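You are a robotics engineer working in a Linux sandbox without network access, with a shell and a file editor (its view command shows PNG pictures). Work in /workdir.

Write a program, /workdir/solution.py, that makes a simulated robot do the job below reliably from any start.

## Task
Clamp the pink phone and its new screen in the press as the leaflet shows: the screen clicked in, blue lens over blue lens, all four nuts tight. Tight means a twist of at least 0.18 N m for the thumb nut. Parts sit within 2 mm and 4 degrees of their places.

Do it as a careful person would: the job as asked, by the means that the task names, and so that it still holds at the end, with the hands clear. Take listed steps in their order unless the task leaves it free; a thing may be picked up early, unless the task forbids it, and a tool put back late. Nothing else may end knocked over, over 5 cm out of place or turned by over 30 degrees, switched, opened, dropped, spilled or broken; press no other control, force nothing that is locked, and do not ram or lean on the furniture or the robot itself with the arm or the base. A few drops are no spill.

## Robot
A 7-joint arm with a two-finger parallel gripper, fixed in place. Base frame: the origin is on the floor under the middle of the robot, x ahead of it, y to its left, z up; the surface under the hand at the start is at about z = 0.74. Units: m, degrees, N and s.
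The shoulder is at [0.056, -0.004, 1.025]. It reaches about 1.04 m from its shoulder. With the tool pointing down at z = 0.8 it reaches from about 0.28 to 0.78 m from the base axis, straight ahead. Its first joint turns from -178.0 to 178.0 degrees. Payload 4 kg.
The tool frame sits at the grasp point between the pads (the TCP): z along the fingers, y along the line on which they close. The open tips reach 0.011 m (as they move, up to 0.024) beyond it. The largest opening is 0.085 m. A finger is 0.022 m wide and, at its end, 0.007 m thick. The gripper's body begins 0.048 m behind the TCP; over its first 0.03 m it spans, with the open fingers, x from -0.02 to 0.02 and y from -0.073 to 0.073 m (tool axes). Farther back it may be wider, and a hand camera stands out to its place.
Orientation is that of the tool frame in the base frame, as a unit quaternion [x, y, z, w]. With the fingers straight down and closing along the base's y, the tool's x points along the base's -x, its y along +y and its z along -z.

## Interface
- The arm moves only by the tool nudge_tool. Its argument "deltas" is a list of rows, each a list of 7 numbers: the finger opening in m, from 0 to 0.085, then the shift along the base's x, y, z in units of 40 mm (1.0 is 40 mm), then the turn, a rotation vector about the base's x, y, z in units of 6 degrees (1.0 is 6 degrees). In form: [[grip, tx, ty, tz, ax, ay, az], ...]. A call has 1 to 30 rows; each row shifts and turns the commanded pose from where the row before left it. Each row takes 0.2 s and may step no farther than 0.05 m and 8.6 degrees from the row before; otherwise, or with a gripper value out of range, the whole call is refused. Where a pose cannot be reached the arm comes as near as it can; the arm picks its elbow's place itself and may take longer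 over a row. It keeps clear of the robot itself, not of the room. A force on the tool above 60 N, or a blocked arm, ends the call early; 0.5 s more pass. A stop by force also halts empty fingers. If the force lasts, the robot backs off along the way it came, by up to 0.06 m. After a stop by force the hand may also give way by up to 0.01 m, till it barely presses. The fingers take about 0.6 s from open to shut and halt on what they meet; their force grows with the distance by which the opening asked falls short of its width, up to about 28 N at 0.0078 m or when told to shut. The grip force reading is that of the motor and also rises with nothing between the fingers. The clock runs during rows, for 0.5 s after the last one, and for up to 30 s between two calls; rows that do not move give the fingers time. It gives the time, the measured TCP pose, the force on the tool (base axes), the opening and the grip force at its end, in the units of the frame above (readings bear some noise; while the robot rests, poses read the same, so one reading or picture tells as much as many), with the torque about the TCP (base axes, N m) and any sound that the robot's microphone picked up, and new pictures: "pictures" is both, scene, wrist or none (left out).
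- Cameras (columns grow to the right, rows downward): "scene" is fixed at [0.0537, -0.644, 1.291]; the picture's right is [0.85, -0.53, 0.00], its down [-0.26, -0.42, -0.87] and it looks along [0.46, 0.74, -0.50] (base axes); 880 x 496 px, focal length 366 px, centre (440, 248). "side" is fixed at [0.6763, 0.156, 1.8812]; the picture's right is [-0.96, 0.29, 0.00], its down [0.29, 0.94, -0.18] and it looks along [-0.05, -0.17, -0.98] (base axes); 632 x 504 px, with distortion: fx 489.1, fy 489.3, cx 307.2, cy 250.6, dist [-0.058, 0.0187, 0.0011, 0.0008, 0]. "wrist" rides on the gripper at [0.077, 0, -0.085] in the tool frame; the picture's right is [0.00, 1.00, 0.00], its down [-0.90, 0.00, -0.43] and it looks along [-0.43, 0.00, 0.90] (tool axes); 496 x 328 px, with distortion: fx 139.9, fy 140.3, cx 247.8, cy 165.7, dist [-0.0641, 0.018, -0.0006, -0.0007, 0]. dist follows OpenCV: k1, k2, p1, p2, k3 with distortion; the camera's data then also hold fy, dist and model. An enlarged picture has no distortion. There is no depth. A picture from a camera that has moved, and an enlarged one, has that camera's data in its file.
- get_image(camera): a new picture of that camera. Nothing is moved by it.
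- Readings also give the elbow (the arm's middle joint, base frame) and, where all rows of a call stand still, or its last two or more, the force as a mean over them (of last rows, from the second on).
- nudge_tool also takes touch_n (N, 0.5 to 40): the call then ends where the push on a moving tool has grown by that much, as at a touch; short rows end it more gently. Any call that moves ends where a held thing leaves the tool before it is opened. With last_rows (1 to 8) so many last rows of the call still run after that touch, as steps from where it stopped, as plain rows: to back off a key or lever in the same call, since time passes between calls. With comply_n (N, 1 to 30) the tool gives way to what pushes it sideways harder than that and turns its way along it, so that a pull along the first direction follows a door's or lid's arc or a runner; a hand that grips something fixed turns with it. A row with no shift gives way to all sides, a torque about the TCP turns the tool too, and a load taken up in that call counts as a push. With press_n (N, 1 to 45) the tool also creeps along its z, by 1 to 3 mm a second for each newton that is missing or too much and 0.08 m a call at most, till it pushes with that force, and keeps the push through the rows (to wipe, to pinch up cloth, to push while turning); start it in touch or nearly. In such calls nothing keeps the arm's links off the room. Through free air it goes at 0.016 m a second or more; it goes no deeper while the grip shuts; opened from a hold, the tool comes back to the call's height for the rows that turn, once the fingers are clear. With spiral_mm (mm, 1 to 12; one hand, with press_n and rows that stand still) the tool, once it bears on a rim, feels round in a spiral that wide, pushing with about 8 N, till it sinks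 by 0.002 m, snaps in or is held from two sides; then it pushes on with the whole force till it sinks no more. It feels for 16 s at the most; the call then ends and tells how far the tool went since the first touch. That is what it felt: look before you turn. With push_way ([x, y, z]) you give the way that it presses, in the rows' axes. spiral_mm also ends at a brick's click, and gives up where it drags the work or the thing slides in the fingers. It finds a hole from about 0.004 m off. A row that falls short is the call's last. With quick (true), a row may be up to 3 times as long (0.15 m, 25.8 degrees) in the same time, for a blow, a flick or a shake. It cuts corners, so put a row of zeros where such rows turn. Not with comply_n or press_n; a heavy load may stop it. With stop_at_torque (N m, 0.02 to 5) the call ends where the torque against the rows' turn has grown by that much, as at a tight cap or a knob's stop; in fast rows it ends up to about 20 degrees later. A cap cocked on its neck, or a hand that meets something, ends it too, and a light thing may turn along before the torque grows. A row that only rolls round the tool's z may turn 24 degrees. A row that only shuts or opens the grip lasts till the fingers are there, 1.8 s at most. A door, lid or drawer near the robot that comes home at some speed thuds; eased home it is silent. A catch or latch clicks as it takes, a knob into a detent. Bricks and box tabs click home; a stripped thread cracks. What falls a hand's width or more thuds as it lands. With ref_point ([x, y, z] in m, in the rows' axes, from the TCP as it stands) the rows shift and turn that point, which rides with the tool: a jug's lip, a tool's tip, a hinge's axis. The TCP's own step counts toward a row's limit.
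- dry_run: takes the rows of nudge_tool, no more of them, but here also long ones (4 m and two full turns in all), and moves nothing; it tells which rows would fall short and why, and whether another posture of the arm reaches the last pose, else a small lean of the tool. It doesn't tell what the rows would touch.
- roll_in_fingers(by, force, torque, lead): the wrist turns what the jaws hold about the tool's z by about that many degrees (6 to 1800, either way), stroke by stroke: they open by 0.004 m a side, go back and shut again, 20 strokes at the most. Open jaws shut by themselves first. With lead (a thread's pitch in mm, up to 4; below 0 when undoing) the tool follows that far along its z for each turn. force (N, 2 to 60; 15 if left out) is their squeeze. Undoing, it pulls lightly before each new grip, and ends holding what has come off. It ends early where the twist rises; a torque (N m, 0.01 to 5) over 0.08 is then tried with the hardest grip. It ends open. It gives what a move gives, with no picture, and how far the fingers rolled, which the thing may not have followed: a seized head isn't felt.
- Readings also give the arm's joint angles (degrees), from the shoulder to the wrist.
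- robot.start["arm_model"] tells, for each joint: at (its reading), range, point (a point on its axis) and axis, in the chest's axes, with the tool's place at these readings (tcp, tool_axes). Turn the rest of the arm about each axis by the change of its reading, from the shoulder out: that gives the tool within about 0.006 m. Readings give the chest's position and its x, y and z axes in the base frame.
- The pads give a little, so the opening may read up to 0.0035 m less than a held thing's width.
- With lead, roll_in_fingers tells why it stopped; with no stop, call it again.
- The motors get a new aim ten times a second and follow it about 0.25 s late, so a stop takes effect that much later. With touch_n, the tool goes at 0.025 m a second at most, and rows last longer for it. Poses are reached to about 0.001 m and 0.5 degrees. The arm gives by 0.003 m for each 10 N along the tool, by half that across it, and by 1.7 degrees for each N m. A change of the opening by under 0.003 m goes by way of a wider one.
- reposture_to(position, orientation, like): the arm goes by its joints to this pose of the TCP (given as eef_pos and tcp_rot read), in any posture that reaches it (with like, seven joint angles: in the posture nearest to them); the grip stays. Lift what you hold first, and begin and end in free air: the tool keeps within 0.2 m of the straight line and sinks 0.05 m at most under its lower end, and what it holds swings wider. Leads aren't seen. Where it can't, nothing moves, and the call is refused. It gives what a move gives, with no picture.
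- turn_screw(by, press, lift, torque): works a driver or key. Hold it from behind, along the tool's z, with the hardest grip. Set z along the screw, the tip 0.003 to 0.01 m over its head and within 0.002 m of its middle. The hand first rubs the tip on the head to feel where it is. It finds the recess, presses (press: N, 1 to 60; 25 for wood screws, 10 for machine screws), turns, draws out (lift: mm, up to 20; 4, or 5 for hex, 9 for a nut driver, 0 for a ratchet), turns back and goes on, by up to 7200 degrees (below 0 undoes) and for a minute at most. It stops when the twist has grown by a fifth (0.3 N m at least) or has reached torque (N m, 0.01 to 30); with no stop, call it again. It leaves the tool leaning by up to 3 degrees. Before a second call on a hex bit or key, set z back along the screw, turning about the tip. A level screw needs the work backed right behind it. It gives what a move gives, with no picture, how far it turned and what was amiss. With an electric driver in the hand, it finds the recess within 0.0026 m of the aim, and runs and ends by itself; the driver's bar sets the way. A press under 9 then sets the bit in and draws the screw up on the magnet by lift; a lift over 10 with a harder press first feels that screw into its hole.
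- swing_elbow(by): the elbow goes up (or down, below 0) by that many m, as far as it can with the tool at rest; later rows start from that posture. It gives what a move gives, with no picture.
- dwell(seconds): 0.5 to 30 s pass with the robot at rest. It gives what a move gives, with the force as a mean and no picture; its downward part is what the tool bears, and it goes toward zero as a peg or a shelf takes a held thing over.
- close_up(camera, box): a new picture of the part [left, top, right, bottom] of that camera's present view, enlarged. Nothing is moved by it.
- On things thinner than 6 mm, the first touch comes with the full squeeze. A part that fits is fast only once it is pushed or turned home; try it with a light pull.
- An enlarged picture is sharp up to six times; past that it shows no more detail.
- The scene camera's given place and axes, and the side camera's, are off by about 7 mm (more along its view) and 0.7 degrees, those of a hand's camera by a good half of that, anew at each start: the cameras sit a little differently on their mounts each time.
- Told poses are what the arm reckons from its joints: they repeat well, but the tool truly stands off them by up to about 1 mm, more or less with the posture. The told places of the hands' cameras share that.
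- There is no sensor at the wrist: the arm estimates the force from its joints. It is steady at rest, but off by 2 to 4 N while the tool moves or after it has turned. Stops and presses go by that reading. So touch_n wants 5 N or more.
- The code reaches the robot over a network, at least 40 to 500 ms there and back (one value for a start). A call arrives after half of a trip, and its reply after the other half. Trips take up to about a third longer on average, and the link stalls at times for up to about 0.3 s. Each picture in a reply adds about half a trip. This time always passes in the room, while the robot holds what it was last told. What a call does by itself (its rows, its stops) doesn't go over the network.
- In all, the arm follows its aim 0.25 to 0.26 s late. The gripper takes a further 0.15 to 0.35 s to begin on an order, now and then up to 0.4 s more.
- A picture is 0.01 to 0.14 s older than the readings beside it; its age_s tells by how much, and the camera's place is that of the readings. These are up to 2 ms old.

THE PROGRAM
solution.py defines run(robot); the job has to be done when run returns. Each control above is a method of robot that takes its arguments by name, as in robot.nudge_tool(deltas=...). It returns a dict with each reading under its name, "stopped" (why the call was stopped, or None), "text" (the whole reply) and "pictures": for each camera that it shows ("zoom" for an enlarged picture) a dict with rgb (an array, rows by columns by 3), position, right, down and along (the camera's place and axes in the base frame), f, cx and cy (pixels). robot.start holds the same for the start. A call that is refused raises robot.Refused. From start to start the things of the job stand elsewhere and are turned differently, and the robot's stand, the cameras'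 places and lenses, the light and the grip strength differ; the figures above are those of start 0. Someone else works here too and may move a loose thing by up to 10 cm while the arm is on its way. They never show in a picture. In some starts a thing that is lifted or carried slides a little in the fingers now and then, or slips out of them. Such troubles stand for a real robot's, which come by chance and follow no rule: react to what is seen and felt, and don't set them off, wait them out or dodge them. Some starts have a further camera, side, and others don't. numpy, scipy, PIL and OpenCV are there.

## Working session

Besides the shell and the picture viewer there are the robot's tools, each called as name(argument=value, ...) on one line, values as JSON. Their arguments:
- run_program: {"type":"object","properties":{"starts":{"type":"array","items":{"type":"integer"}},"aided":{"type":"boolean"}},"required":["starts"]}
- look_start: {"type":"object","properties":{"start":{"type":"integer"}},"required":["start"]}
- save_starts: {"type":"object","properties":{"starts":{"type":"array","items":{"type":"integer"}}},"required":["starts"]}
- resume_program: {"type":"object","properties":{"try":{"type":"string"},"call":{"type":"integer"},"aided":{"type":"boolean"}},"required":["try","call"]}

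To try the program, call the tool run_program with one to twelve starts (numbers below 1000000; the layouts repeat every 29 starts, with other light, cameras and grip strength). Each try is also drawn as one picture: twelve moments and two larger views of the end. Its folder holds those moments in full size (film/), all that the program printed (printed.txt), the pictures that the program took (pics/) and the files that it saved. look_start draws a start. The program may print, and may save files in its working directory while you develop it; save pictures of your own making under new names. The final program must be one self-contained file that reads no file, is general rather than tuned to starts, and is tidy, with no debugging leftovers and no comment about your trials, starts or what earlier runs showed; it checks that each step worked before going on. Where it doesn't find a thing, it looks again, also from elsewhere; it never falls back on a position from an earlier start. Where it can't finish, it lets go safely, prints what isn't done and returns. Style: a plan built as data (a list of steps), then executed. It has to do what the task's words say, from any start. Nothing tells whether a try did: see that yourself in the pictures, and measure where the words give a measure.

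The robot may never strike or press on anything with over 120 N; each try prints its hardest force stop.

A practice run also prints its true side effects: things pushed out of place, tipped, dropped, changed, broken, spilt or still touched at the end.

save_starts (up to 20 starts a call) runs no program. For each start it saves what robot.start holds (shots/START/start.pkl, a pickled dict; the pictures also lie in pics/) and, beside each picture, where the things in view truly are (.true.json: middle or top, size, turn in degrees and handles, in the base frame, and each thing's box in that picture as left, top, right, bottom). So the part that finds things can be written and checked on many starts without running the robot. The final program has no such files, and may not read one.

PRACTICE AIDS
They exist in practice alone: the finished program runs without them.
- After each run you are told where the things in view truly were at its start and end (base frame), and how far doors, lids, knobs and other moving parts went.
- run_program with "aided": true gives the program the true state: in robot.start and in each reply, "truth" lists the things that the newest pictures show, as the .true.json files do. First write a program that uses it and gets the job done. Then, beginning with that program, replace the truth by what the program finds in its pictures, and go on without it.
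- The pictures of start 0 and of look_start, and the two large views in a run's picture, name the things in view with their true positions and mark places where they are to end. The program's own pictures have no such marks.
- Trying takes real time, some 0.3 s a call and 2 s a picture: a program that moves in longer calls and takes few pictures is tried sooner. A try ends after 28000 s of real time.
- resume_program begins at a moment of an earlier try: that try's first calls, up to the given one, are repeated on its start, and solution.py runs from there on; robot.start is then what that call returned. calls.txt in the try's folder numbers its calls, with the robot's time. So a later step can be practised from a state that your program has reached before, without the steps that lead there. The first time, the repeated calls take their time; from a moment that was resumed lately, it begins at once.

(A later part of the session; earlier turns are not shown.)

```bash
cd /workdir/dev; cat src/40_kinds.py src/50_fit.py
```

```text
# ---------------------------------------------------------------- what the things look like

def hues(rgb):
    """How much redder and how much bluer than green, as logarithms, and the brightness."""
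    logs = np.log(rgb + 6.0)
    return logs[..., 0] - logs[..., 1], logs[..., 2] - logs[..., 1], rgb.mean(-1)


def purple(red, blue, _):
    return ramp(red, -0.05, 0.12) * ramp(blue, 0.18, 0.35)


def pink(red, blue, _):
    return ramp(red, 0.08, 0.25) * ramp(blue, -0.2, -0.05) * ramp(red - blue, -0.1, 0.05)


def orange(red, blue, _):
    return ramp(red, 0.1, 0.25) * ramp(-blue, 0.2, 0.45)


def brass(red, blue, _):
    return ramp(-blue, 0.05, 0.3) * ramp(red, -0.2, -0.05) * ramp(-red, -0.55, -0.4)


def azure(red, blue, light):
    return ramp(blue - red, 0.7, 1.1) * ramp(light, 25, 45)


def grey(red, blue, light):
    return ramp(-np.hypot(red, blue), -0.4, -0.22) * ramp(light, 35, 60)


def white(red, blue, light):
    return grey(red, blue, light) * ramp(light, 50, 110)


def black(red, blue, light):
    return ramp(-light, -85, -45) * ramp(red - blue, -0.7, -0.4)


def rectangle(length, width, corner=0.0, at=(0.0, 0.0)):
    """Anticlockwise, with the corners cut off."""
    x, y = length / 2, width / 2
    half = [(x, corner - y), (x, y - corner), (x - corner, y), (corner - x, y)]
    return np.array(half + [(-u, -v) for u, v in half]) + at


def circle(radius, at=(0.0, 0.0), sides=16):
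    angles = (np.arange(sides) + 0.5) * 2 * np.pi / sides
    return radius * np.c_[np.cos(angles), np.sin(angles)] + at


def edge_points(polygon, spacing, skip_corners):
    """Points on a polygon's sides, with the direction of each side."""
    points, ways = [], []
    for start, end in zip(polygon, np.roll(polygon, -1, 0)):
        length = np.linalg.norm(end - start)
        if length < 1e-6 or (skip_corners and np.abs(end - start).min() > 1e-6):
            continue
        count = max(1, round(length / spacing))
        points += [start + (end - start) * (index + 0.5) / count for index in range(count)]
        ways += [(end - start) / length] * count
    return np.pad(points, ((0, 0), (0, 1))), np.pad(ways, ((0, 0), (0, 1)))


def points_inside(polygon, spacing):
    low, high = polygon.min(0), polygon.max(0)
    grid = np.mgrid[low[0] + spacing / 2:high[0]:spacing, low[1] + spacing / 2:high[1]:spacing].reshape(2, -1).T
    contour = (polygon * 1000).astype(np.float32)
    keep = [cv2.pointPolygonTest(contour, tuple(point * 1000), False) > 0 for point in grid]
    return np.pad(grid[keep], ((0, 0), (0, 1)))


@dataclass(eq=False)
class Kind:
    """A flat-topped thing. Its frame lies in its top face, with x along its length."""
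    name: str
    outline: np.ndarray
    thickness: float
    colour: object                  # of the top face along its edges
    period: float = 180.0           # the turn after which its outline repeats
    cutouts: tuple = ()             # holes and dark fields in the top face
    marks: tuple = ()               # (polygon, depth) of what shows in a recess
    patch: tuple = None             # (polygon, colour) by which it is told, if not the whole face
    plain: bool = False             # told by having nothing on its face
    lens: bool = False              # whether it has a blue lens at its +x end
    grips: tuple = ()               # (heading of the hand on it, width between the fingers)
    hang: float = 0.0               # how far it is to hang below the finger tips
    slope: float = 0.0              # of a face that leans back
    blocks: tuple = ()              # (lowest, highest) corners of the areas that make it up, if not one
    rests: float = 0.0              # how high above the table it is laid out

    def __post_init__(self):
        self.radius = np.linalg.norm(self.outline, axis=1).max()
        spacing = self.radius / 28
        rim, ways = edge_points(self.outline, spacing, skip_corners=self.period >= 180)
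        pieces = [(rim, ways, "top")]
        if self.thickness:
            pieces.append((rim[::2] - UP * self.thickness, ways[::2], "foot"))
        pieces += [(*edge_points(cutout[::-1], spacing * 1.5, False), "cutout") for cutout in self.cutouts]
        for polygon, depth in self.marks:
            points, ways = edge_points(polygon, spacing, True)
            pieces.append((points - UP * depth, ways, "mark"))
        lean = turn((self.slope, 0, 0)).T
        self.points = np.vstack([points for points, _, _ in pieces]) @ lean
        self.ways = np.vstack([ways for _, ways, _ in pieces]) @ lean
        self.walls = np.cross(self.ways, UP @ lean)
        self.role = np.concatenate([[role] * len(points) for points, _, role in pieces])
        self.patch = self.patch or (self.outline, self.colour)
        self.patch_points = points_inside(self.patch[0], self.radius / 10) @ lean
        self.solid = np.vstack([self.points, points_inside(self.outline, 0.01) @ lean])
        self.boxes = np.array([((*low, -self.thickness), (*high, 0.0))
                               for low, high in self.blocks or [(self.outline.min(0), self.outline.max(0))]])


SLAB = rectangle(0.136, 0.059, 0.009)
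ACROSS = (0.0, 180.0)
SPACER = 0.011
PIN_X, PIN_Y, PIN_HEIGHT = 0.0786, 0.022, 0.014
STUD_X, STUD_Y, STUD_HEIGHT = 0.036, 0.047, 0.052

PRESS = Kind("press", rectangle(0.226, 0.124, 0.007), 0.014, grey)
LEAFLET = Kind("leaflet", rectangle(0.42, 0.322, 0.005, at=(0.0, 0.161)), 0.0, white, 360.0, slope=55.0)
STOP = Kind("end stop",
            np.array([(-0.0381, -0.01), (0.0381, -0.01), (0.0381, 0.024), (0.0315, 0.024), (0.0301, 0.022),
                      (0.0301, 0.01), (-0.0301, 0.01), (-0.0301, 0.022), (-0.0315, 0.024), (-0.0381, 0.024)]),
            0.024, purple, 360.0, cutouts=(circle(0.0033, (-PIN_Y, 0)), circle(0.0033, (PIN_Y, 0))),
            grips=((0.0, 0.020), (180.0, 0.020), (90.0, 0.0762), (-90.0, 0.0762)), hang=0.006,
            blocks=(((-0.0381, -0.01), (0.0381, 0.01)), ((-0.0381, 0.01), (-0.0301, 0.024)),
                    ((0.0301, 0.01), (0.0381, 0.024))))
BED = Kind("silicone bed", SLAB, 0.006, azure, grips=tuple((way, 0.059) for way in ACROSS), hang=0.001, rests=SPACER)
PHONE = Kind("phone", SLAB, 0.008, pink, lens=True, patch=(rectangle(0.044, 0.046, at=(0.033, 0)), black),
             marks=((rectangle(0.1324, 0.0557, 0.009), 0.001), (rectangle(0.062, 0.046, at=(-0.022, 0)), 0.001)),
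             grips=BED.grips, hang=0.0015, rests=SPACER)
DISPLAY = rectangle(0.1084, 0.0510)
SCREEN = Kind("screen", rectangle(0.1334, 0.0563, 0.008), 0.0025, white, cutouts=(DISPLAY,), lens=True,
              patch=(DISPLAY, black), grips=tuple((way, 0.056) for way in ACROSS), hang=-0.0017, rests=SPACER)
PAD = Kind("pressing pad", SLAB, 0.007, orange, grips=BED.grips, hang=0.0015, rests=SPACER)
PLATE = Kind("pressure plate", SLAB, 0.008, grey, plain=True, grips=BED.grips, hang=0.0015, rests=SPACER)
BAR = Kind("cross bar", rectangle(0.1136, 0.0177, 0.003), 0.010, black,
           cutouts=(circle(0.0035, (-STUD_Y, 0)), circle(0.0035, (STUD_Y, 0))),
           grips=tuple((way, 0.018) for way in ACROSS), hang=0.002, rests=SPACER)
NUT = Kind("thumb nut", circle(0.013, sides=12), 0.014, brass, 30.0, cutouts=(circle(0.0033),),
           grips=tuple((way, 0.0251) for way in range(0, 360, 30)), hang=0.003)


# ---------------------------------------------------------------- finding and measuring things

@dataclass(eq=False)
class Sighting:
    kind: Kind
    pose: np.ndarray
    fit: float = 0.0        # the share of its edges that the picture has
    looks: float = 0.0      # how well its colours agree

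    @property
    def quality(self):
        return self.fit * self.looks


def nudged(frame, change):
    """The frame after a shift and a turn along its own axes."""
    return frame @ pose(change[:3], turn(change[3:]))


class Edges:
    """Where a picture has edges across the edges that a thing would show at a given pose."""
    STEP = 0.5

    def __init__(self, view, kind, frame, spans, screen=None):
        eye = carry(inverse(frame), view.eye)
        facing = ((eye - kind.points) * kind.walls).sum(1) > 0
        world = carry(frame, kind.points)
        pixels = view.project(world)
        along = view.project(carry(frame, kind.points + 1e-4 * kind.ways)) - pixels
        along /= np.linalg.norm(along, axis=1, keepdims=True) + 1e-12
        outward = np.c_[-along[:, 1], along[:, 0]]
        drop = np.where(kind.role == "foot", 1.0, -1.0)[:, None] * UP * kind.thickness
        wall = np.abs(((view.project(carry(frame, kind.points + drop)) - pixels) * outward).sum(1))
        keep = np.where(kind.role == "foot", facing, (kind.role != "top") | ~facing | (wall > 3))
        keep &= ~view.behind_hand(world) & (pixels > 3).all(1) & (pixels < np.array(view.rgb.shape[1::-1]) - 4).all(1)
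        if screen:
            keep &= ~screen(view, world)
        self.view, self.points, self.ways = view, kind.points[keep], kind.ways[keep]
        self.telling = np.where(kind.role == "top", ~facing | (kind.thickness == 0), kind.role != "foot")[keep]
        self.tinted = self.telling & (kind.role[keep] != "mark")
        self.pixels, self.outward, along = pixels[keep], outward[keep], along[keep]
        sizes = np.array([1e-4] * 3 + [0.05] * 3)
        self.slopes = np.stack([((view.project(carry(nudged(frame, change), self.points)) - self.pixels)
                                 * self.outward).sum(1) for change in np.diag(sizes)], 1) / sizes
        if keep.any():
            self.reach = min(np.abs(self.slopes * spans).sum(1).max() + 4, 90)
            self.scan(kind, along)

    def scan(self, kind, along):
        self.offsets = np.arange(-np.ceil(self.reach) - 3, np.ceil(self.reach) + 3.1, self.STEP)
        line = self.pixels[:, None] + self.offsets[:, None] * self.outward[:, None]
        colours = np.mean([self.view.sample(line + side * along[:, None]) for side in (-1.2, 0, 1.2)], 0)
        change = gaussian_filter1d(colours, 1.3, axis=1, order=1) / self.STEP
        light = gaussian_filter1d(colours.mean(2), 4, axis=1)
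        self.contrast = np.nan_to_num(np.linalg.norm(change, axis=2))
        relative = np.nan_to_num(self.contrast / (light + 40))
        peaks = (self.contrast == maximum_filter1d(self.contrast, 5, axis=1)) & (relative > 0.012)
        self.strength = peaks * relative / (relative + 0.04)
        tint = np.nan_to_num(kind.colour(*hues(colours)))
        inner, outer = np.roll(tint, 3, 1), np.roll(tint, -3, 1)
        middle = len(self.offsets) // 2
        self.within, self.without = tint[:, middle - 6:middle + 1].max(1), tint[:, middle + 3:middle + 10].min(1)
        self.merit = self.strength * (0.4 + 0.3 * inner + 0.3 * np.clip(inner - outer, 0, 1))

    def votes(self, changes, slack):
        """For each change of the pose, the merit of the edges that come within the slack (pixels)."""
        near = self.merit.copy()
        for shift in 2 ** np.arange(int(np.log2(slack / self.STEP)) + 1):
            padded = np.pad(near, ((0, 0), (shift, shift)))
            near = np.maximum(near, np.maximum(padded[:, 2 * shift:], padded[:, :-2 * shift])
                              - 0.6 * shift * self.STEP / slack)
        index = np.rint((changes @ self.slopes.T - self.offsets[0]) / self.STEP).astype(int)
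        return near[np.arange(len(near)), np.clip(index, 0, near.shape[1] - 1)].sum(1)

    def nearest(self, slack):
        """Offset (pixels) and strength of the best edge near each point."""
        close = np.clip(1 - (self.offsets / slack) ** 2, 0, 1)
        rows, best = np.arange(len(self.merit)), np.clip((self.merit * close).argmax(1), 1, len(close) - 2)
        before, peak, after = (self.contrast[rows, best + side] for side in (-1, 0, 1))
        fine = np.clip(0.5 * (before - after) / np.minimum(before - 2 * peak + after, -1e-6), -1, 1)
        return self.offsets[best] + fine * self.STEP, self.strength[rows, best] * (close[best] > 0)


def edges_in(views, kind, frame, spans=np.zeros(6), screen=None):
    found = [Edges(view, kind, frame, spans, screen) for view in views]
    return [edges for edges in found if len(edges.points)]


def best_change(found, spans):
    """The change of pose within the spans that gathers most edges, by narrowing down random trials."""
    random = np.random.default_rng(0)
    pixels = max(edges.reach for edges in found)
    kept = np.zeros((1, 6))
    for width in (1.0, 0.3, 0.15, 0.08, 0.04, 0.02):
        trials = kept[random.integers(len(kept), size=5000)] + random.uniform(-1, 1, (5000, 6)) * spans * width
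        trials = np.vstack([kept, np.clip(trials, -spans, spans)])
        votes = sum(edges.votes(trials, max(1.5, pixels * min(width, 0.5) / 3)) for edges in found)
        kept = trials[np.argsort(-votes)[:max(20, int(300 * width))]]
    return kept[0]


def measure(views, kind, guess, spans, leeway, screen=None):
    """Fit a thing to its edges.

    The spans tell how far to search, and the leeway how far the result may stray from the guess on
    the evidence of a few edges; both are shifts along and turns about the thing's own axes.
    `screen(view, points)` tells which points other things hide.
    """
    frame, spans, leeway = guess, np.array(spans, float), np.array(leeway, float)
    for share in (1.0, 0.25):
        found = edges_in(views, kind, frame, spans * share, screen)
        if not found:
            return Sighting(kind, guess)
        frame = nudged(frame, best_change(found, spans * share))
    for slack in (3.5, 2.5, 2.0):
        found = edges_in(views, kind, frame, screen=screen)
        if not found:
            return Sighting(kind, guess)
        offsets, strength = (np.concatenate(values) for values in zip(*(edges.nearest(slack) for edges in found)))
        slopes = np.vstack([edges.slopes for edges in found])
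        weight = strength * np.concatenate([np.where(edges.telling, 1.0, 0.3) for edges in found])
        strayed = inverse(guess) @ frame
        strayed, change = np.r_[strayed[:3, 3], turn_of(strayed)], np.zeros(6)
        for scale in (slack / 2, slack / 4, slack / 6):
            robust = weight / (1 + ((slopes @ change - offsets) / scale) ** 2)
            change = np.linalg.solve(slopes.T * robust @ slopes + np.diag(leeway ** -2),
                                     slopes.T * robust @ offsets - strayed / leeway ** 2)
        frame = nudged(frame, change)
    met = ramp(strength, 0.15, 0.45) * ramp(-np.abs(slopes @ change - offsets), -1.6, -0.8)
    telling = np.concatenate([edges.telling for edges in found])
    ways = np.abs(np.vstack([edges.ways for edges in found]))
    sides = [ways[:, 0] * telling, np.hypot(ways[:, 1], ways[:, 2]) * telling]
    fit = min((met * side).sum() / max(side.sum(), 10) for side in sides)
    frame = lens_ahead(views, kind, frame, screen)
    return Sighting(kind, frame, fit, looks_of(views, kind, frame, found, screen))


def colours_at(views, points, screen):
    """The colours of the points in each view, NaN where they are not seen."""
    colours = np.array([view.sample(view.project(points)[None])[0] for view in views])
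    for row, view in zip(colours, views):
        row[view.behind_hand(points) | (screen(view, points) if screen else False)] = np.nan
    return colours


def mean_seen(values):
    values = values[np.isfinite(values)]
    return float(values.mean()) if values.size else 0.0


def lens_ahead(views, kind, frame, screen):
    """The frame, turned end for end if the lens and the speaker show at the other end, which should be blank."""
    if not kind.lens:
        return frame
    row = np.mgrid[0.0605:1:1, -0.02:0.02:27j, 0:1].reshape(3, -1).T
    ends = [frame, frame @ level(yaw=180)]
    logs = [np.log(colours_at(views, carry(end, row), screen) + 20) for end in ends]
    busy = [mean_seen(np.abs(values[:, 3:] - values[:, :-3])) for values in logs]
    return ends[int(busy[0] > 0 and busy[1] > busy[0] + 0.04)]


def looks_of(views, kind, frame, found, screen):
    """How well the colours on a thing's face and on both sides of its edges agree with its kind."""
    points = carry(frame, kind.patch_points)
    colours = colours_at(views, points, screen)
    looks = ramp(mean_seen(kind.patch[1](*hues(colours))), 0.3, 0.8)
    looks *= ramp(mean_seen(np.concatenate([edges.within[edges.tinted] for edges in found])), 0.15, 0.6)
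    if kind.colour not in (grey, white):
        looks *= ramp(-mean_seen(np.concatenate([edges.without[edges.tinted] for edges in found])), -0.9, -0.5)
    if kind.plain:
        beside = colours_at(views, points + 0.005 * (frame[:3, 0] + frame[:3, 1]), screen)
        steps = np.abs(np.log((colours.mean(2) + 10) / (beside.mean(2) + 10)))[:, kind.patch_points[:, :2].max(1) < 0.02]
        looks *= ramp(-mean_seen(ramp(steps, 0.15, 0.3)), -0.15, -0.05)
    return float(looks)


def top_view(view, height, area, cell):
    """The picture redrawn on a level plane: rows run along x and columns along y; NaN where unseen."""
    grid = np.mgrid[area[0]:area[1]:cell, area[2]:area[3]:cell].transpose(1, 2, 0)
    points = np.dstack([grid, np.full(grid.shape[:2], height)])
    colours = view.sample(view.project(points))
    seen = np.isfinite(colours[..., 0])
    colours[seen] = np.where(view.behind_hand(points[seen])[:, None], np.nan, colours[seen])
    return colours, points


def likely_poses(view, kind, height, area, count):
    """Poses at that height where the outline and the colour of a kind match the picture best."""
    cell = max(0.0018, kind.radius / 28)
    colours, points = top_view(view, height, area, cell)
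    seen = np.isfinite(colours[..., 0])
    colours = np.nan_to_num(colours)
    tint = (kind.patch[1](*hues(colours)) * seen).astype(np.float32)
    size = int(kind.radius / cell) + 2
    if tint.sum() < 10:
        return []
    if kind.lens:
        tint -= 0.1 * seen
    smooth = cv2.GaussianBlur(colours, (0, 0), 0.6)
    down, right = np.gradient(smooth, axis=(0, 1))
    energy = (down ** 2 + right ** 2).sum(2) + (0.05 * (smooth.mean(2) + 40)) ** 2
    grain = np.dstack([(down ** 2 - right ** 2).sum(2), 2 * (down * right).sum(2)]) / energy[..., None]
    grain *= cv2.erode(seen.astype(np.uint8), np.ones((5, 5)))[..., None]
    left, top, width, rows = cv2.boundingRect((tint > 0.3).astype(np.uint8))
    window = np.s_[max(top - size, 0):top + rows + size, max(left - size, 0):left + width + size]
    layers = np.dstack([cv2.GaussianBlur(grain, (0, 0), 0.8), tint])[window].astype(np.float32)
    layers, points = np.pad(layers, ((size, size), (size, size), (0, 0))), points[window]
    yaws = np.arange(0, 360 if kind.lens else kind.period, max(4.0, np.degrees(2.2 * cell / kind.radius)))
    scores = np.array([cv2.matchTemplate(layers, template(kind, yaw, cell, size), cv2.TM_CCORR) for yaw in yaws])
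    best, poses = scores.max(0), []
    while len(poses) < count and best.max() > 0.4:
        row, column = np.unravel_index(best.argmax(), best.shape)
        poses.append(level(*points[row, column], yaws[scores[:, row, column].argmax()]))
        cv2.circle(best, (int(column), int(row)), int(0.02 / cell), 0.0, -1)
    return poses


def template(kind, yaw, cell, size):
    rotation = turn(UP * yaw)[:2, :2]
    result = np.zeros((2 * size + 1, 2 * size + 1, 3), np.float32)
    top = kind.role == "top"
    rows, columns = np.rint(kind.points[top, :2] @ rotation.T / cell + size).astype(int).T
    walls = kind.walls[top, :2] @ rotation.T
    np.add.at(result, (rows, columns, 0), (walls[:, 0] ** 2 - walls[:, 1] ** 2) / top.sum())
    np.add.at(result, (rows, columns, 1), 2 * walls[:, 0] * walls[:, 1] / top.sum())
    mask = np.zeros(result.shape[:2], np.uint8)
    corners = (kind.patch[0] @ rotation.T / cell + size)[:, ::-1]
    cv2.fillPoly(mask, [np.rint(corners * 16).astype(np.int32)], 1, shift=4)
    result[..., 2] = 0.5 * mask / mask.sum()
    return result


def find(views, kind, heights, area, count=1, doubt=0.001, screen=None):
    """Sightings of a kind with its top within `doubt` of one of the heights, the best first and none twice."""
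    spans = (0.006 + doubt, 0.006 + doubt, doubt, 0.0, 0.0, min(15.0, np.degrees(0.006 / kind.radius)))
    leeway = (0.02, 0.02, doubt, 0.05 + 50 * doubt, 0.05 + 50 * doubt, 20.0)
    sightings = [measure([view], kind, guess, spans, leeway, screen)
                 for view in views for height in heights
                 for guess in likely_poses(view, kind, height, area, count + 2)]
    kept = []
    for sighting in sorted(sightings, key=lambda sighting: -sighting.quality):
        if all(np.linalg.norm(sighting.pose[:2, 3] - other.pose[:2, 3]) > 0.02 for other in kept):
            kept.append(sighting)
    return kept


def bare_table(views, height, area, cell=0.005):
    """A map of where the table's own blue shows in some picture, and the map's points."""
    maps = [top_view(view, height, area, cell) for view in views]
    red, blue, _ = hues(np.array([colours for colours, _ in maps]))
    return ((red < -0.2) & (blue > 0.17)).any(0).astype(np.uint8), maps[0][1]


def calibrate(camera, views, press):
    """Find how the camera sits on its mount, and the press, from pictures of the press."""
    def apply(values):
        camera.error = nudged(np.eye(4), values[:6])
        return press @ level(*values[6:])

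    def misses(values):
        frame = apply(values)
        rows = [((edges.view.project(carry(frame, edges.points)) - edges.pixels) * edges.outward).sum(1) - offsets
                for edges, offsets, _ in matches]
        weights = [weight for _, _, weight in matches]
        return np.r_[np.concatenate(rows) * np.concatenate(weights), values / leeway]

    leeway = np.array([0.01] * 3 + [1.0] * 3 + [0.02, 0.02, 1e-5, 5.0])
    matches = []
    for view in views:
        seen = measure([view], PRESS, press, (0.015, 0.015, 0.012, 1.0, 1.0, 3.0), (0.02, 0.02, 0.02, 2.0, 2.0, 5.0))
        if seen.fit > 0.6:
            edges = Edges(view, PRESS, seen.pose, np.zeros(6))
            offsets, strength = edges.nearest(2.0)
            matches.append((edges, offsets, strength * edges.telling))
    if len(matches) < len(views) - 1:
        raise Trouble("the press is not clearly seen")
    result = least_squares(misses, np.zeros(10), x_scale=[1e-3] * 3 + [0.1] * 3 + [1e-3] * 3 + [0.1],
                           loss="soft_l1", f_scale=0.5)
    if np.median(np.abs(result.fun)) > 0.8:
        raise Trouble("the pictures of the press do not agree")
    return apply(result.x)
```

```bash
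cd /workdir/dev; cat src/60_bench.py src/65_grip.py src/80_plan.py harness.py; cat ../solution.py; cat build.sh
```

```text
# ---------------------------------------------------------------- what is known of the table

TABLE_HEIGHT = 0.74
AREA = (0.1, 1.05, -0.7, 0.85)      # x and y limits of what is searched
CORNERS = np.array([(1, 1), (-1, -1), (1, -1), (-1, 1)])
POSTS = np.array([((x - 0.003, y - 0.003, 0.0), (x + 0.003, y + 0.003, height))
                  for place, height in (((STUD_X, STUD_Y), STUD_HEIGHT), ((PIN_X, PIN_Y), PIN_HEIGHT))
                  for x, y in CORNERS * place])
POST_POINTS = np.vstack([np.mgrid[low[0]:high[0]:2j, low[1]:high[1]:2j, 0:high[2]:7j].reshape(3, -1).T
                         for low, high in POSTS])
KIT = {STOP: 2, BED: 1, PHONE: 1, SCREEN: 1, PAD: 1, PLATE: 1, BAR: 2, NUT: 4}


def distance_to(boxes, points):
    """The least distance between any of the points and any of the boxes."""
    outside = np.maximum(np.maximum(boxes[:, :1] - points, points - boxes[:, 1:]), 0.0)
    return np.sqrt((outside ** 2).sum(2).min(initial=1.0))


def overlap(first, second):
    """Whether two things take up the same room."""
    points = carry(inverse(first.pose) @ second.pose, second.kind.solid)
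    inside = np.zeros(len(points), bool)
    for low, high in first.kind.boxes:
        inside |= ((points > low + (0.002, 0.002, -0.008)) & (points < high + (-0.002, -0.002, 0.003))).all(1)
    return inside.mean() > 0.15


class Bench:
    """The press, the leaflet and the parts, as last seen."""

    def __init__(self):
        self.press = self.leaflet = self.bare = self.cells = self.border = None
        self.loose, self.seated = [], []

    @property
    def table(self):
        return self.press[2, 3] - PRESS.thickness

    def cover(self, but=None):
        """A function that tells which points are hidden by the things other than one."""
        things = [(self.press, POSTS)] + [(part.pose, part.kind.boxes + ((0, 0, 0), (0, 0, -0.0005)))
                                          for part in self.loose + self.seated if part is not but]
        if self.leaflet is not None:
            things.append((self.leaflet @ pose(rotation=turn((LEAFLET.slope, 0, 0))),
                           LEAFLET.boxes + ((-0.004, -0.004, -0.004), (0.004, 0.004, 0.004))))

        def hidden(view, points):
            return np.any([view.hidden_by(frame, boxes, points) for frame, boxes in things], 0)
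        return hidden

    def clearance(self, tools, boxes, but=None):
        """The least distance of boxes that ride with the tool from the things, and from the table."""
        points = np.vstack([carry(self.press, POST_POINTS), carry(self.press, PRESS.solid),
                            carry(self.leaflet, LEAFLET.solid)]
                           + [carry(part.pose, part.kind.solid) for part in self.loose + self.seated if part is not but])
        least = 1.0
        for tool in tools:
            local = carry(inverse(tool), points)
            least = min(least, distance_to(boxes, local[(np.abs(local[:, :2]) < 0.16).all(1)]))
            lowest = np.minimum(boxes[:, 0] * tool[2, :3], boxes[:, 1] * tool[2, :3]).sum(1) + tool[2, 3]
            least = min(least, lowest[4:].min() - self.table - SPACER)
        return least

    def map_table(self, views):
        """Note where the table is bare, going by its colour around the press."""
        around = carry(self.press, edge_points(rectangle(0.26, 0.16), 0.005, False)[0] - UP * PRESS.thickness)
        own = np.nanmedian(np.array(hues(colours_at(views, around, None))[:2]).reshape(2, -1), 1)
        maps = [top_view(view, self.table, AREA, 0.005) for view in views]
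        red, blue, _ = hues(np.array([colours for colours, _ in maps]))
        bare = (np.hypot(red - own[0], blue - own[1]) < 0.17).any(0).astype(np.uint8)
        _, labels, stats, _ = cv2.connectedComponentsWithStats(cv2.morphologyEx(bare, cv2.MORPH_OPEN, np.ones((3, 3))))
        self.bare, self.cells = labels == 1 + stats[1:, cv2.CC_STAT_AREA].argmax(), maps[0][1]
        self.border = cv2.convexHull(self.cells[self.bare][:, :2].astype(np.float32))

    def on_table(self, frame):
        return cv2.pointPolygonTest(self.border, (frame[0, 3], frame[1, 3]), True) > 0.005

    def find_leaflet(self, views):
        face = np.mgrid[-0.2:0.2:9j, 0.01:0.31:7j, 0:1].reshape(3, -1).T
        ring = edge_points(rectangle(0.45, 0.352, at=(0.0, 0.161)), 0.04, False)[0]
        weights = np.r_[np.full(len(face), 1 / len(face)), np.full(len(ring), -1 / len(ring))]
        places = np.mgrid[0.4:0.95:0.015, -0.4:0.6:0.02, self.table:1:1].reshape(3, -1).T
        best = []
        for yaw in range(-120, -59, 6):
            shape = carry(level(yaw=yaw), np.vstack([face, ring]) @ turn((LEAFLET.slope, 0, 0)).T)
            tints = np.array([white(*hues(view.sample(view.project(places[:, None] + shape)))) for view in views])
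            scores = np.nansum(tints, 0) / np.maximum(np.isfinite(tints).sum(0), 1) @ weights
            best.append((scores.max(), *places[scores.argmax()], yaw))
        seen = measure(views, LEAFLET, level(*max(best)[1:]), (0.025, 0.02, 0.002, 2.0, 0.0, 6.0),
                       (0.05, 0.05, 0.002, 2.0, 0.2, 10.0))
        if seen.fit < 0.3:
            raise Trouble("the leaflet is not clearly seen")
        self.leaflet = seen.pose

    def take_stock(self, views):
        """Find all parts that are not yet in the press."""
        self.loose = []
        wanted = {kind: count - sum(part.kind is kind for part in self.seated) for kind, count in KIT.items()}
        sightings = [sighting for kind, count in wanted.items() if count
                     for sighting in find(views, kind, [self.table + kind.rests + kind.thickness], AREA, count,
                                          0.002, self.cover())]
        fixed = [Sighting(PRESS, self.press)] + self.seated
        for sighting in sorted(sightings, key=lambda sighting: -sighting.quality):
            if (wanted[sighting.kind] and sighting.quality > 0.3 and self.on_table(sighting.pose)
                    and not any(overlap(other, sighting) for other in fixed + self.loose)):
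                self.loose.append(sighting)
                wanted[sighting.kind] -= 1


# ---------------------------------------------------------------- ways to hold a part

@dataclass
class Grip:
    """A pinch across a part. The hand may lean about the line on which the fingers close, and come in
    twisted, so that the part turns as they close."""
    kind: Kind
    heading: float
    width: float
    lean: float = 0.0
    twist: float = 0.0

    @property
    def opening(self):
        return min(WIDEST, self.width + 0.014 + 0.05 * np.tan(np.radians(abs(self.twist))))

    @property
    def hold(self):
        """The tool in the part's frame once the fingers are shut."""
        rotation = turn(UP * self.heading) @ FINGERS_DOWN[:3, :3] @ turn((0, self.lean, 0))
        tip = UP * (self.kind.hang - self.kind.thickness)
        return pose(tip - rotation[:, 2] * tip_reach(self.width), rotation)

    def tool(self, frame, table):
        """Where the tool takes a part that lies at this pose, its finger tips clear of the table."""
        tool = frame @ level(yaw=self.twist) @ self.hold
        lowest = carry(tool, [(side * 0.011, 0, tip_reach(self.width)) for side in (-1, 1)])[:, 2].min()
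        return shifted(tool, UP * max(0.0, table + min(0.004, frame[2, 3] - table - 0.002) - lowest))


def upright_grips(kind):
    return [Grip(kind, heading, width) for heading, width in kind.grips]


def leaning_grips(kind):
    """All grips, the plainest first."""
    grips = [Grip(kind, heading, width, lean, twist) for heading, width in kind.grips for lean in range(-54, 55, 3)
             for twist in ((0, -10, 10, -20, 20) if width < 0.025 else (0,))]
    return sorted(grips, key=lambda grip: abs(grip.lean) + 0.8 * abs(grip.twist))


# ---------------------------------------------------------------- the plan

PLAN = [
    ("survey the table", Worker.get_ready),
    ("set the first end stop", Worker.seat, STOP, level(PIN_X, 0, 0.024, 90), PIN_HEIGHT),
    ("set the second end stop", Worker.seat, STOP, level(-PIN_X, 0, 0.024, -90), PIN_HEIGHT),
    ("lay in the bed", Worker.seat, BED, level(z=0.006), 0.024),
    ("lay in the phone", Worker.seat, PHONE, level(z=0.014), 0.024),
    ("click in the screen", Worker.fit_screen, 0.015),
    ("lay on the pad", Worker.seat, PAD, level(z=0.022), 0.024),
    ("lay on the plate", Worker.seat, PLATE, level(z=0.030), 0.024),
    ("set the first bar", Worker.seat, BAR, level(STUD_X, 0, 0.040, 90), STUD_HEIGHT),
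    ("set the second bar", Worker.seat, BAR, level(-STUD_X, 0, 0.040, 90), STUD_HEIGHT),
]
"""dev only: logging, state saving and resuming"""
import sys,pickle,time,traceback,copy
import numpy as np
import main
from main import *
np.set_printoptions(suppress=True,linewidth=200)
KINDS={k.name:k for k in [PRESS,LEAFLET,*KIT]}
def mm(v): return np.round(np.asarray(v)*1e3,1)
class Proxy:
    def __init__(s,robot,base=0): s.r=robot; s.start=robot.start; s.Refused=robot.Refused; s.n=base; s.log=open('trace.txt','w'); s.last=robot.start
    def __getattr__(s,name):
        f=getattr(s.r,name)
        def call(**k):
            r=f(**k); s.n+=1
            a={x:(len(y) if x=='deltas' else y) for x,y in k.items()}
            if 'eef_pos' in r:
                s.last=r
                extra={x:y for x,y in r.items() if x not in ('time_s','eef_pos','tcp_rot','contact_force','torque','grip_width','gripper_force','joint angles','elbow','chest position','chest axes','text','pictures','stopped','truth') and not x.startswith('joints allow') and not x.startswith('stopped in')}
                s.log.write(f"{s.n} {name} {a} t={r['time_s']} p={r['eef_pos']} F={r['contact_force']} w={r['grip_width']} j={np.round(r['joint angles']).astype(int).tolist()} {(r['stopped'] or '')[:60]} {extra or ''}\n")
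            else: s.log.write(f"{s.n} {name} {a}\n")
            s.log.flush()
            return r
        return call
class Cam: pass
def strip(view):
    v=copy.copy(view); v.camera=Cam(); v.camera.error=view.camera.error.copy(); v.camera.mount=view.camera.mount; v.rgb=v.rgb.astype(np.uint8); return v
def dump_bench(b):
    d=dict(vars(b)); 
    for k in ('loose','seated'): d[k]=[(p.kind.name,p.pose.copy(),p.fit,p.looks) for p in d[k]]
    return d
def load_bench(d):
    b=Bench(); vars(b).update(d)
    for k in ('loose','seated'): setattr(b,k,[Sighting(KINDS[n],P,f,l) for n,P,f,l in d[k]])
    return b
def setup(robot,state=None):
    st=pickle.load(open(state,'rb')) if state else None
    if st:
        robot.start.setdefault('pictures',{})
        for k in ('arm_model',): robot.start[k]=st['start'][k]
        robot.start['pictures']=dict(robot.start.get('pictures') or {}); robot.start['pictures']['wrist']=st['start']['pictures']['wrist']
    px=Proxy(robot,st['calls'] if st else 0); w=Worker(px)
    w.first=st['start'] if st else {k:robot.start[k] for k in ('arm_model','pictures')}
    if st:
        w.camera.error,w.camera.mount=st['error'],st['mount']; w.bench=load_bench(st['bench']); w.arm.aim=st['aim']; w.arm.grip=st['grip']
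    orig=main.measure; w.records=[]
    def measure(views,kind,guess,spans,leeway,screen=None):
        r=orig(views,kind,guess,spans,leeway,screen)
        who=sys._getframe(1).f_code.co_name
        if who not in ('<listcomp>','find','calibrate'):
            d=inverse(guess)@r.pose
            px.log.write(f"   measure#{len(w.records)} {who} {kind.name} fit={r.fit:.2f} looks={r.looks:.2f} d={mm(d[:3,3])} r={np.round(turn_of(d),2)}\n")
            pickle.dump(dict(views=[strip(v) for v in views],kind=kind.name,guess=guess,spans=spans,leeway=leeway,pose=r.pose,bench=dump_bench(w.bench)|dict(bare=None,cells=None),call=px.n),open(f'm{len(w.records):03d}.pkl','wb'))
            w.records.append(0)
        return r
    main.measure=measure
    return w,px
def save(w,px,name):
    pickle.dump(dict(start=w.first,calls=px.n,error=w.camera.error,mount=w.camera.mount,bench=dump_bench(w.bench),aim=w.arm.aim,grip=w.arm.grip),open(f'state_{name}.pkl','wb'))
def steps(robot,state=None,first=0,last=99):
    w,px=setup(robot,state)
    for i,(title,action,*args) in enumerate(PLAN):
        if not first<=i<=last: continue
        px.log.write(f'== {i} {title}\n')
        try: action(w,*args)
        except Exception:
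            traceback.print_exc(file=sys.stdout,limit=-3); break
        save(w,px,i+1); print(f'== {i} {title} done; state_{i+1} at call {px.n}')
    return w,px
def scene(w,px,at=None,r=35):
    at=w.bench.press[:3,3]+UP*0.02 if at is None else at
    sc=w.first['pictures']['scene']; p=carry(inverse(camera_pose(sc)),at); u,v=p[:2]/p[2]*sc['f']+(sc['cx'],sc['cy'])
    px.close_up(camera='scene',box=[int(u-r),int(v-r*0.6),int(u+r),int(v+r*0.55)])
def news(r):
    std=('time_s','eef_pos','tcp_rot','contact_force','torque','grip_width','gripper_force','joint angles','elbow','chest','joints allow','mean force')
    return [l for l in r['text'].split('\n') if not l.startswith(std)]
import sys
sys.path.insert(0,'/workdir/dev')
from harness import *
def run(robot):
    w,px=steps(robot,'/workdir/runs/014_start0/state_6.pkl',6)
    scene(w,px,r=45)
#!/bin/sh
cd /workdir/dev && cat src/*.py > main.py && python3 -m py_compile main.py
```

```bash
cd /workdir/dev; cat src/70_work.py
```

```text
# ---------------------------------------------------------------- the work

class Worker:
    def __init__(self, robot):
        self.robot = robot
        self.arm = Arm(robot)
        self.camera = Camera(robot, self.arm)
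        self.bench = Bench()
        self.held = self.in_hand = self.width = None

    def lookout(self, bearing, height=0.40, distance=0.57):
        """A pose from which the camera overlooks the table at that bearing."""
        facing = turn(UP * bearing)
        rotation = facing @ turn((0, -10, 0)) @ turn(UP * 90) @ FINGERS_DOWN[:3, :3]
        position = np.r_[self.arm.shoulder[:2], TABLE_HEIGHT + height] + distance * facing[:, 0]
        return self.camera.tool_for(position, rotation)

    def survey(self, bearings=(-42, -22, -2, 18, 38)):
        views = []
        for bearing in bearings:
            self.arm.sweep(self.lookout(bearing))
            self.arm.rest(1)
            views.append(self.camera.look_wide())
        return views

    def get_ready(self):
        arm, bench = self.arm, self.bench
        first = self.lookout(-42)
        arm.command("reposture_to", position=first[:3, 3].tolist(),
                    orientation=Rotation.from_matrix(first[:3, :3]).as_quat().tolist(),
                    like=[arm.bearing(first[:3, 3]), 35, 0, 60, 0, 80, 90])
        views = self.views = self.survey()
        seen = find(views, PRESS, [TABLE_HEIGHT + PRESS.thickness], AREA, doubt=0.01)
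        if not seen or seen[0].quality < 0.4:
            raise Trouble("the press is not seen")
        press = level(*seen[0].pose[:2, 3], TABLE_HEIGHT + PRESS.thickness, wrap(yaw_of(seen[0].pose) + 90, 180) - 90)
        close = self.close = []
        for x, y, height, heading in ((0.05, -0.06, 0.16, 180), (0.03, 0.02, 0.11, 180), (0.06, -0.06, 0.11, 90),
                                      (-0.06, -0.06, 0.13, 90), (-0.05, -0.06, 0.16, 0), (-0.03, 0.02, 0.11, 0)):
            arm.sweep(press @ level(x, y, height, heading) @ FINGERS_DOWN)
            arm.rest(1)
            close.append(self.camera.look_at(carry(press, PRESS.points), 0.025))
        press = calibrate(self.camera, close, press)
        arm.grip = 0.0
        arm.line(press @ level(z=0.08) @ FINGERS_DOWN)
        arm.line(press @ level(z=tip_reach(0.0) + 0.012) @ FINGERS_DOWN)
        if not arm.line(press @ level(z=tip_reach(0.0) - 0.012) @ FINGERS_DOWN, 0.001, touch_n=6):
            raise Trouble("the press is not felt")
        press[2, 3] = arm.pose[2, 3] - tip_reach(0.0)
        arm.line(press @ level(z=0.11) @ FINGERS_DOWN)
        bench.press = calibrate(self.camera, close, press)
        bench.map_table(views)
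        bench.find_leaflet(views)
        bench.take_stock(views)

    # -- moving about

    def travel(self, target):
        """Up, over the things and down to the target."""
        arm, bench = self.arm, self.bench
        boxes = hand_boxes(max(arm.grip, arm.opening))
        if self.held:
            points = carry(self.in_hand, self.held.kind.points)
            boxes = np.vstack([[(points.min(0), points.max(0))], boxes])
        for rise, pull in sorted(product((0.08, 0.115, 0.16, 0.22, 0.3), (0.0, 0.05, 0.1, 0.16)), key=sum):
            ups = [shifted(end, UP * max(0.0, bench.table + rise - end[2, 3])) for end in (arm.aim, target)]
            pulled = [shifted(up, -pull * turn(UP * arm.bearing(up[:3, 3]))[:, 0]) for up in ups]
            stations = [ups[0], *pulled, ups[1]] if pull else ups
            path = [tool for start, end in zip(stations, stations[1:])
                    for tool in arm.sweep_path(start, end, 0.04, arm.split(start)[1])]
            if bench.clearance(path, boxes, self.held) > 0.012:
                break
        else:
            raise Trouble("there is no free way for the hand")
        self.expect(arm.line(ups[0]) or arm.follow(path) or arm.line(target) or arm.rest(1))
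        arm.trim()

    def expect(self, stopped):
        if stopped:
            raise Trouble(f"the arm stopped: {stopped}")

    def fits(self, tool, opening, but=None, room=0.003):
        """Whether the hand can come down to this pose."""
        return (self.arm.can_reach(tool) and self.bench.clearance(
            [shifted(tool, UP * rise) for rise in (0.0, 0.02, 0.04, 0.07)], hand_boxes(opening), but) > room)

    # -- looking

    def inspect(self, part, shift=0.008, lift=0.001, lean=0.3):
        """Measure a part that lies near where it is thought to be."""
        view = self.camera.look_at(carry(part.pose, part.kind.points), 0.006 + shift)
        spin = min(15.0, np.degrees(shift / part.kind.radius))
        seen = measure([view], part.kind, part.pose, (shift, shift, lift, lean, lean, spin),
                       (0.02, 0.02, lift, lean, lean, 20.0), self.bench.cover(part))
        if seen.quality < 0.4:
            raise Trouble(f"the {part.kind.name} is not where it was expected")
        part.pose = seen.pose

    def look_in_hand(self):
        """Measure the held part, which may have slid, and the press in one picture; returns the press."""
        arm, bench, part = self.arm, self.bench, self.held
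        part.pose = arm.pose @ self.in_hand
        view = self.camera.look_at(np.vstack([carry(part.pose, part.kind.points),
                                              carry(bench.press, PRESS.points)]), 0.005)
        across = np.abs(self.in_hand[1, :2]) if part.kind is not NUT else np.zeros(2)
        spans = np.r_[0.008 - 0.007 * across, 0.004, 0.5 + 6 * across, 1.0]
        seen = measure([view], part.kind, part.pose, spans, spans / 2, bench.cover(part))
        if seen.quality < 0.4:
            raise Trouble(f"the {part.kind.name} is not seen in the fingers")
        part.pose, self.in_hand = seen.pose, inverse(view.tool) @ seen.pose
        press = measure([view], PRESS, bench.press, (0.002, 0.002, 0.001, 0, 0, 0.5),
                        (0.001, 0.001, 0.0003, 0.05, 0.05, 0.3), bench.cover())
        return press.pose if press.fit > 0.4 else bench.press

    # -- picking up and setting down

    def pick(self, part, grip):
        arm, table = self.arm, self.bench.table
        arm.grip = grip.opening
        self.travel(shifted(grip.tool(part.pose, table), UP * (part.kind.thickness + 0.025)))
        self.inspect(part)
        tool = grip.tool(part.pose, table)
        self.expect(arm.line(shifted(tool, UP * (part.kind.thickness + 0.008))) or arm.line(tool, 0.004, touch_n=10))
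        self.expect(arm.settle(tool, 0.0, 0.0008))
        self.in_hand = inverse(arm.pose) @ part.pose @ level(yaw=grip.twist)
        arm.set_grip(grip.width - 0.009)
        self.held, self.width = part, grip.width
        self.check_hold()
        self.expect(arm.line(shifted(arm.aim, UP * 0.03), 0.01))
        self.check_hold()

    def check_hold(self):
        if not -0.005 < self.arm.opening - self.width < 0.002:
            raise Trouble(f"the {self.held.kind.name} is not in the fingers")

    def let_go(self, rise=0.035):
        arm = self.arm
        self.held.pose = arm.pose @ self.in_hand
        self.held = None
        arm.set_grip(self.width + 0.01)
        arm.line(shifted(arm.aim, UP * rise), 0.01)

    def free_spots(self, part):
        """Poses for the held part on the bare table in easy reach, the nearest first."""
        bench, kind = self.bench, part.kind
        room = cv2.distanceTransform(bench.bare.astype(np.uint8), cv2.DIST_L2, 5) * 0.005
        spots = bench.cells[::3, ::3][room[::3, ::3] > kind.radius + 0.015]
        spots = spots[np.abs(np.linalg.norm(spots[:, :2] - self.arm.shoulder[:2], axis=1) - 0.52) < 0.13]
        for other in bench.loose:
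            if other is not part:
                apart = np.linalg.norm(spots[:, :2] - other.pose[:2, 3], axis=1)
                spots = spots[apart > kind.radius + other.kind.radius + 0.015]
        for spot in spots[np.argsort(np.linalg.norm(spots - part.pose[:3, 3], axis=1))]:
            for swing in (0, -30, 30, -60, 60):
                yield level(*spot[:2], bench.table + kind.thickness, yaw_of(part.pose) + swing)

    def put_aside(self, suits=lambda frame: True):
        arm, part = self.arm, self.held
        for spot in self.free_spots(part):
            tool = spot @ inverse(self.in_hand)
            if self.fits(tool, self.width + 0.01, part) and suits(spot):
                break
        else:
            raise Trouble(f"there is no room to put the {part.kind.name} down")
        self.travel(shifted(tool, UP * 0.015))
        self.check_hold()
        arm.line(shifted(tool, -UP * 0.003), 0.002, touch_n=6)
        self.let_go()
        part.pose = spot

    def upright_way(self, part, frame, goals):
        """The best upright grip on a part at this pose, with the goal that it can be brought to."""
        ways = []
        for grip, goal in product(upright_grips(part.kind), goals):
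            tools = [grip.tool(frame, self.bench.table), goal @ grip.hold]
            if self.fits(tools[0], grip.opening, part) and self.fits(tools[1], grip.width + 0.01, part, -1.0):
                room = self.bench.clearance(tools[:1], hand_boxes(grip.opening), part)
                roll = sum(abs(self.arm.split(tool)[1]) for tool in tools)
                ways.append((roll / 100 - min(room, 0.01) * 300 + grip.width * 20, len(ways), grip, goal))
        return min(ways)[2:] if ways else None

    def fetch(self, kind, goals):
        """Take a part of this kind with the hand upright, by way of a nearer spot if need be."""
        arm, bench = self.arm, self.bench
        parts = [part for part in bench.loose if part.kind is kind]
        if not parts:
            raise Trouble(f"no {kind.name} is to be seen")
        part = min(parts, key=lambda part: (not self.upright_way(part, part.pose, goals),
                                            np.linalg.norm(part.pose[:3, 3] - arm.shoulder)))
        if not self.upright_way(part, part.pose, goals):
            grip = next((grip for grip in leaning_grips(kind)
                         if self.fits(grip.tool(part.pose, bench.table), grip.opening, part)), None)
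            if not grip:
                raise Trouble(f"the {kind.name} cannot be reached")
            self.pick(part, grip)
            self.put_aside(lambda spot: self.upright_way(part, spot, goals))
        grip, goal = self.upright_way(part, part.pose, goals)
        self.pick(part, grip)
        return goal

    # -- building up the press

    def line_up(self, place, rise):
        """Hold the part that high above its place in the press; returns the tool's pose with the part home."""
        arm = self.arm
        self.expect(arm.line(shifted(self.bench.press @ place @ inverse(self.in_hand), UP * rise), 0.01))
        self.check_hold()
        return self.look_in_hand() @ place @ inverse(self.in_hand)

    def bring(self, kind, place, rim):
        """Fetch a part and hold it just over the rim that it has to pass; returns the tool's pose with it home."""
        bench = self.bench
        turns = [0.0] if kind.lens else np.arange(0.0, 360.0, kind.period)
        place = inverse(bench.press) @ self.fetch(kind, [bench.press @ place @ level(yaw=yaw) for yaw in turns])
        bottom = place[2, 3] - kind.thickness
        over = STUD_HEIGHT + 0.02 - bottom
        self.travel(shifted(bench.press @ place @ inverse(self.in_hand), UP * over))
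        self.line_up(place, over)
        home = self.line_up(place, rim - bottom + 0.005)
        self.arm.settle(shifted(home, UP * (rim - bottom + 0.0018)), kind.radius)
        return home, place

    def sink(self, home):
        """Lower the held part till it bears; returns how high above home it stands."""
        arm = self.arm
        arm.line(shifted(arm.aim, UP * (home[2, 3] - 0.004 - arm.aim[2, 3])), 0.001, touch_n=6)
        print("stop at", np.round(gap(home, arm.pose)[0] * 1e3, 2), np.round(gap(home, arm.pose)[1], 2))
        return arm.pose[2, 3] - home[2, 3]

    def seat(self, kind, place, rim):
        arm, bench = self.arm, self.bench
        home, place = self.bring(kind, place, rim)
        part = self.held
        if self.sink(home) > 0.001:
            arm.rest(2, press_n=12, spiral_mm=3)
            print("spiral", np.round(gap(home, arm.pose)[0] * 1e3, 2), arm.reading["stopped"])
        self.let_go()
        self.inspect(part, 0.003, 0.003, 2.0)
        print("placed", np.round(gap(bench.press @ place, part.pose)[0] * 1e3, 2), np.round(gap(bench.press @ place, part.pose)[1], 2))
        bench.loose.remove(part)
        bench.seated.append(part)

    def coax(self, part, target):
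        """Slide a part to its place under two finger tips and push it down; returns the height of its top."""
        arm, spread = self.arm, 0.025
        top = level(*target[:2, 3], part.pose[2, 3] + tip_reach(spread), yaw_of(arm.aim)) @ FINGERS_DOWN
        arm.set_grip(spread)
        self.expect(arm.line(shifted(top, UP * 0.005)))
        arm.line(shifted(top, -UP * 0.005), 0.0005, touch_n=5)
        slide = level(*target[:2, 3], 0, yaw_of(target)) @ inverse(level(*part.pose[:2, 3], 0, yaw_of(part.pose)))
        arm.line(shifted(arm.aim, -UP * 0.001))
        arm.line(slide @ arm.aim, 0.0005)
        arm.line(shifted(arm.aim, -UP * 0.008), 0.001)
        arm.line(shifted(arm.aim, UP * 0.008), 0.002)
        height = arm.pose[2, 3] - tip_reach(spread)
        arm.line(shifted(arm.aim, UP * 0.035), 0.005)
        arm.set_grip(0.07)
        arm.trim()
        return height

    def fit_screen(self, height):
        arm, bench = self.arm, self.bench
        phone = bench.seated[-1].pose
        target = level(*phone[:2, 3], bench.press[2, 3] + height, yaw_of(phone))
        home, _ = self.bring(SCREEN, inverse(bench.press) @ target, height + 0.001)
        screen = self.held
        arm.heard = ""
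        self.sink(home)
        self.let_go()
        for _ in range(5):
            self.inspect(screen, 0.003, 0.002, 1.0)
            print("screen", np.round(gap(target, screen.pose)[0] * 1e3, 2), np.round(gap(target, screen.pose)[1], 2), arm.heard)
            if "snap" in arm.heard:
                break
            print("top", self.coax(screen, target) - target[2, 3])
        bench.loose.remove(screen)
        bench.seated.append(screen)
```

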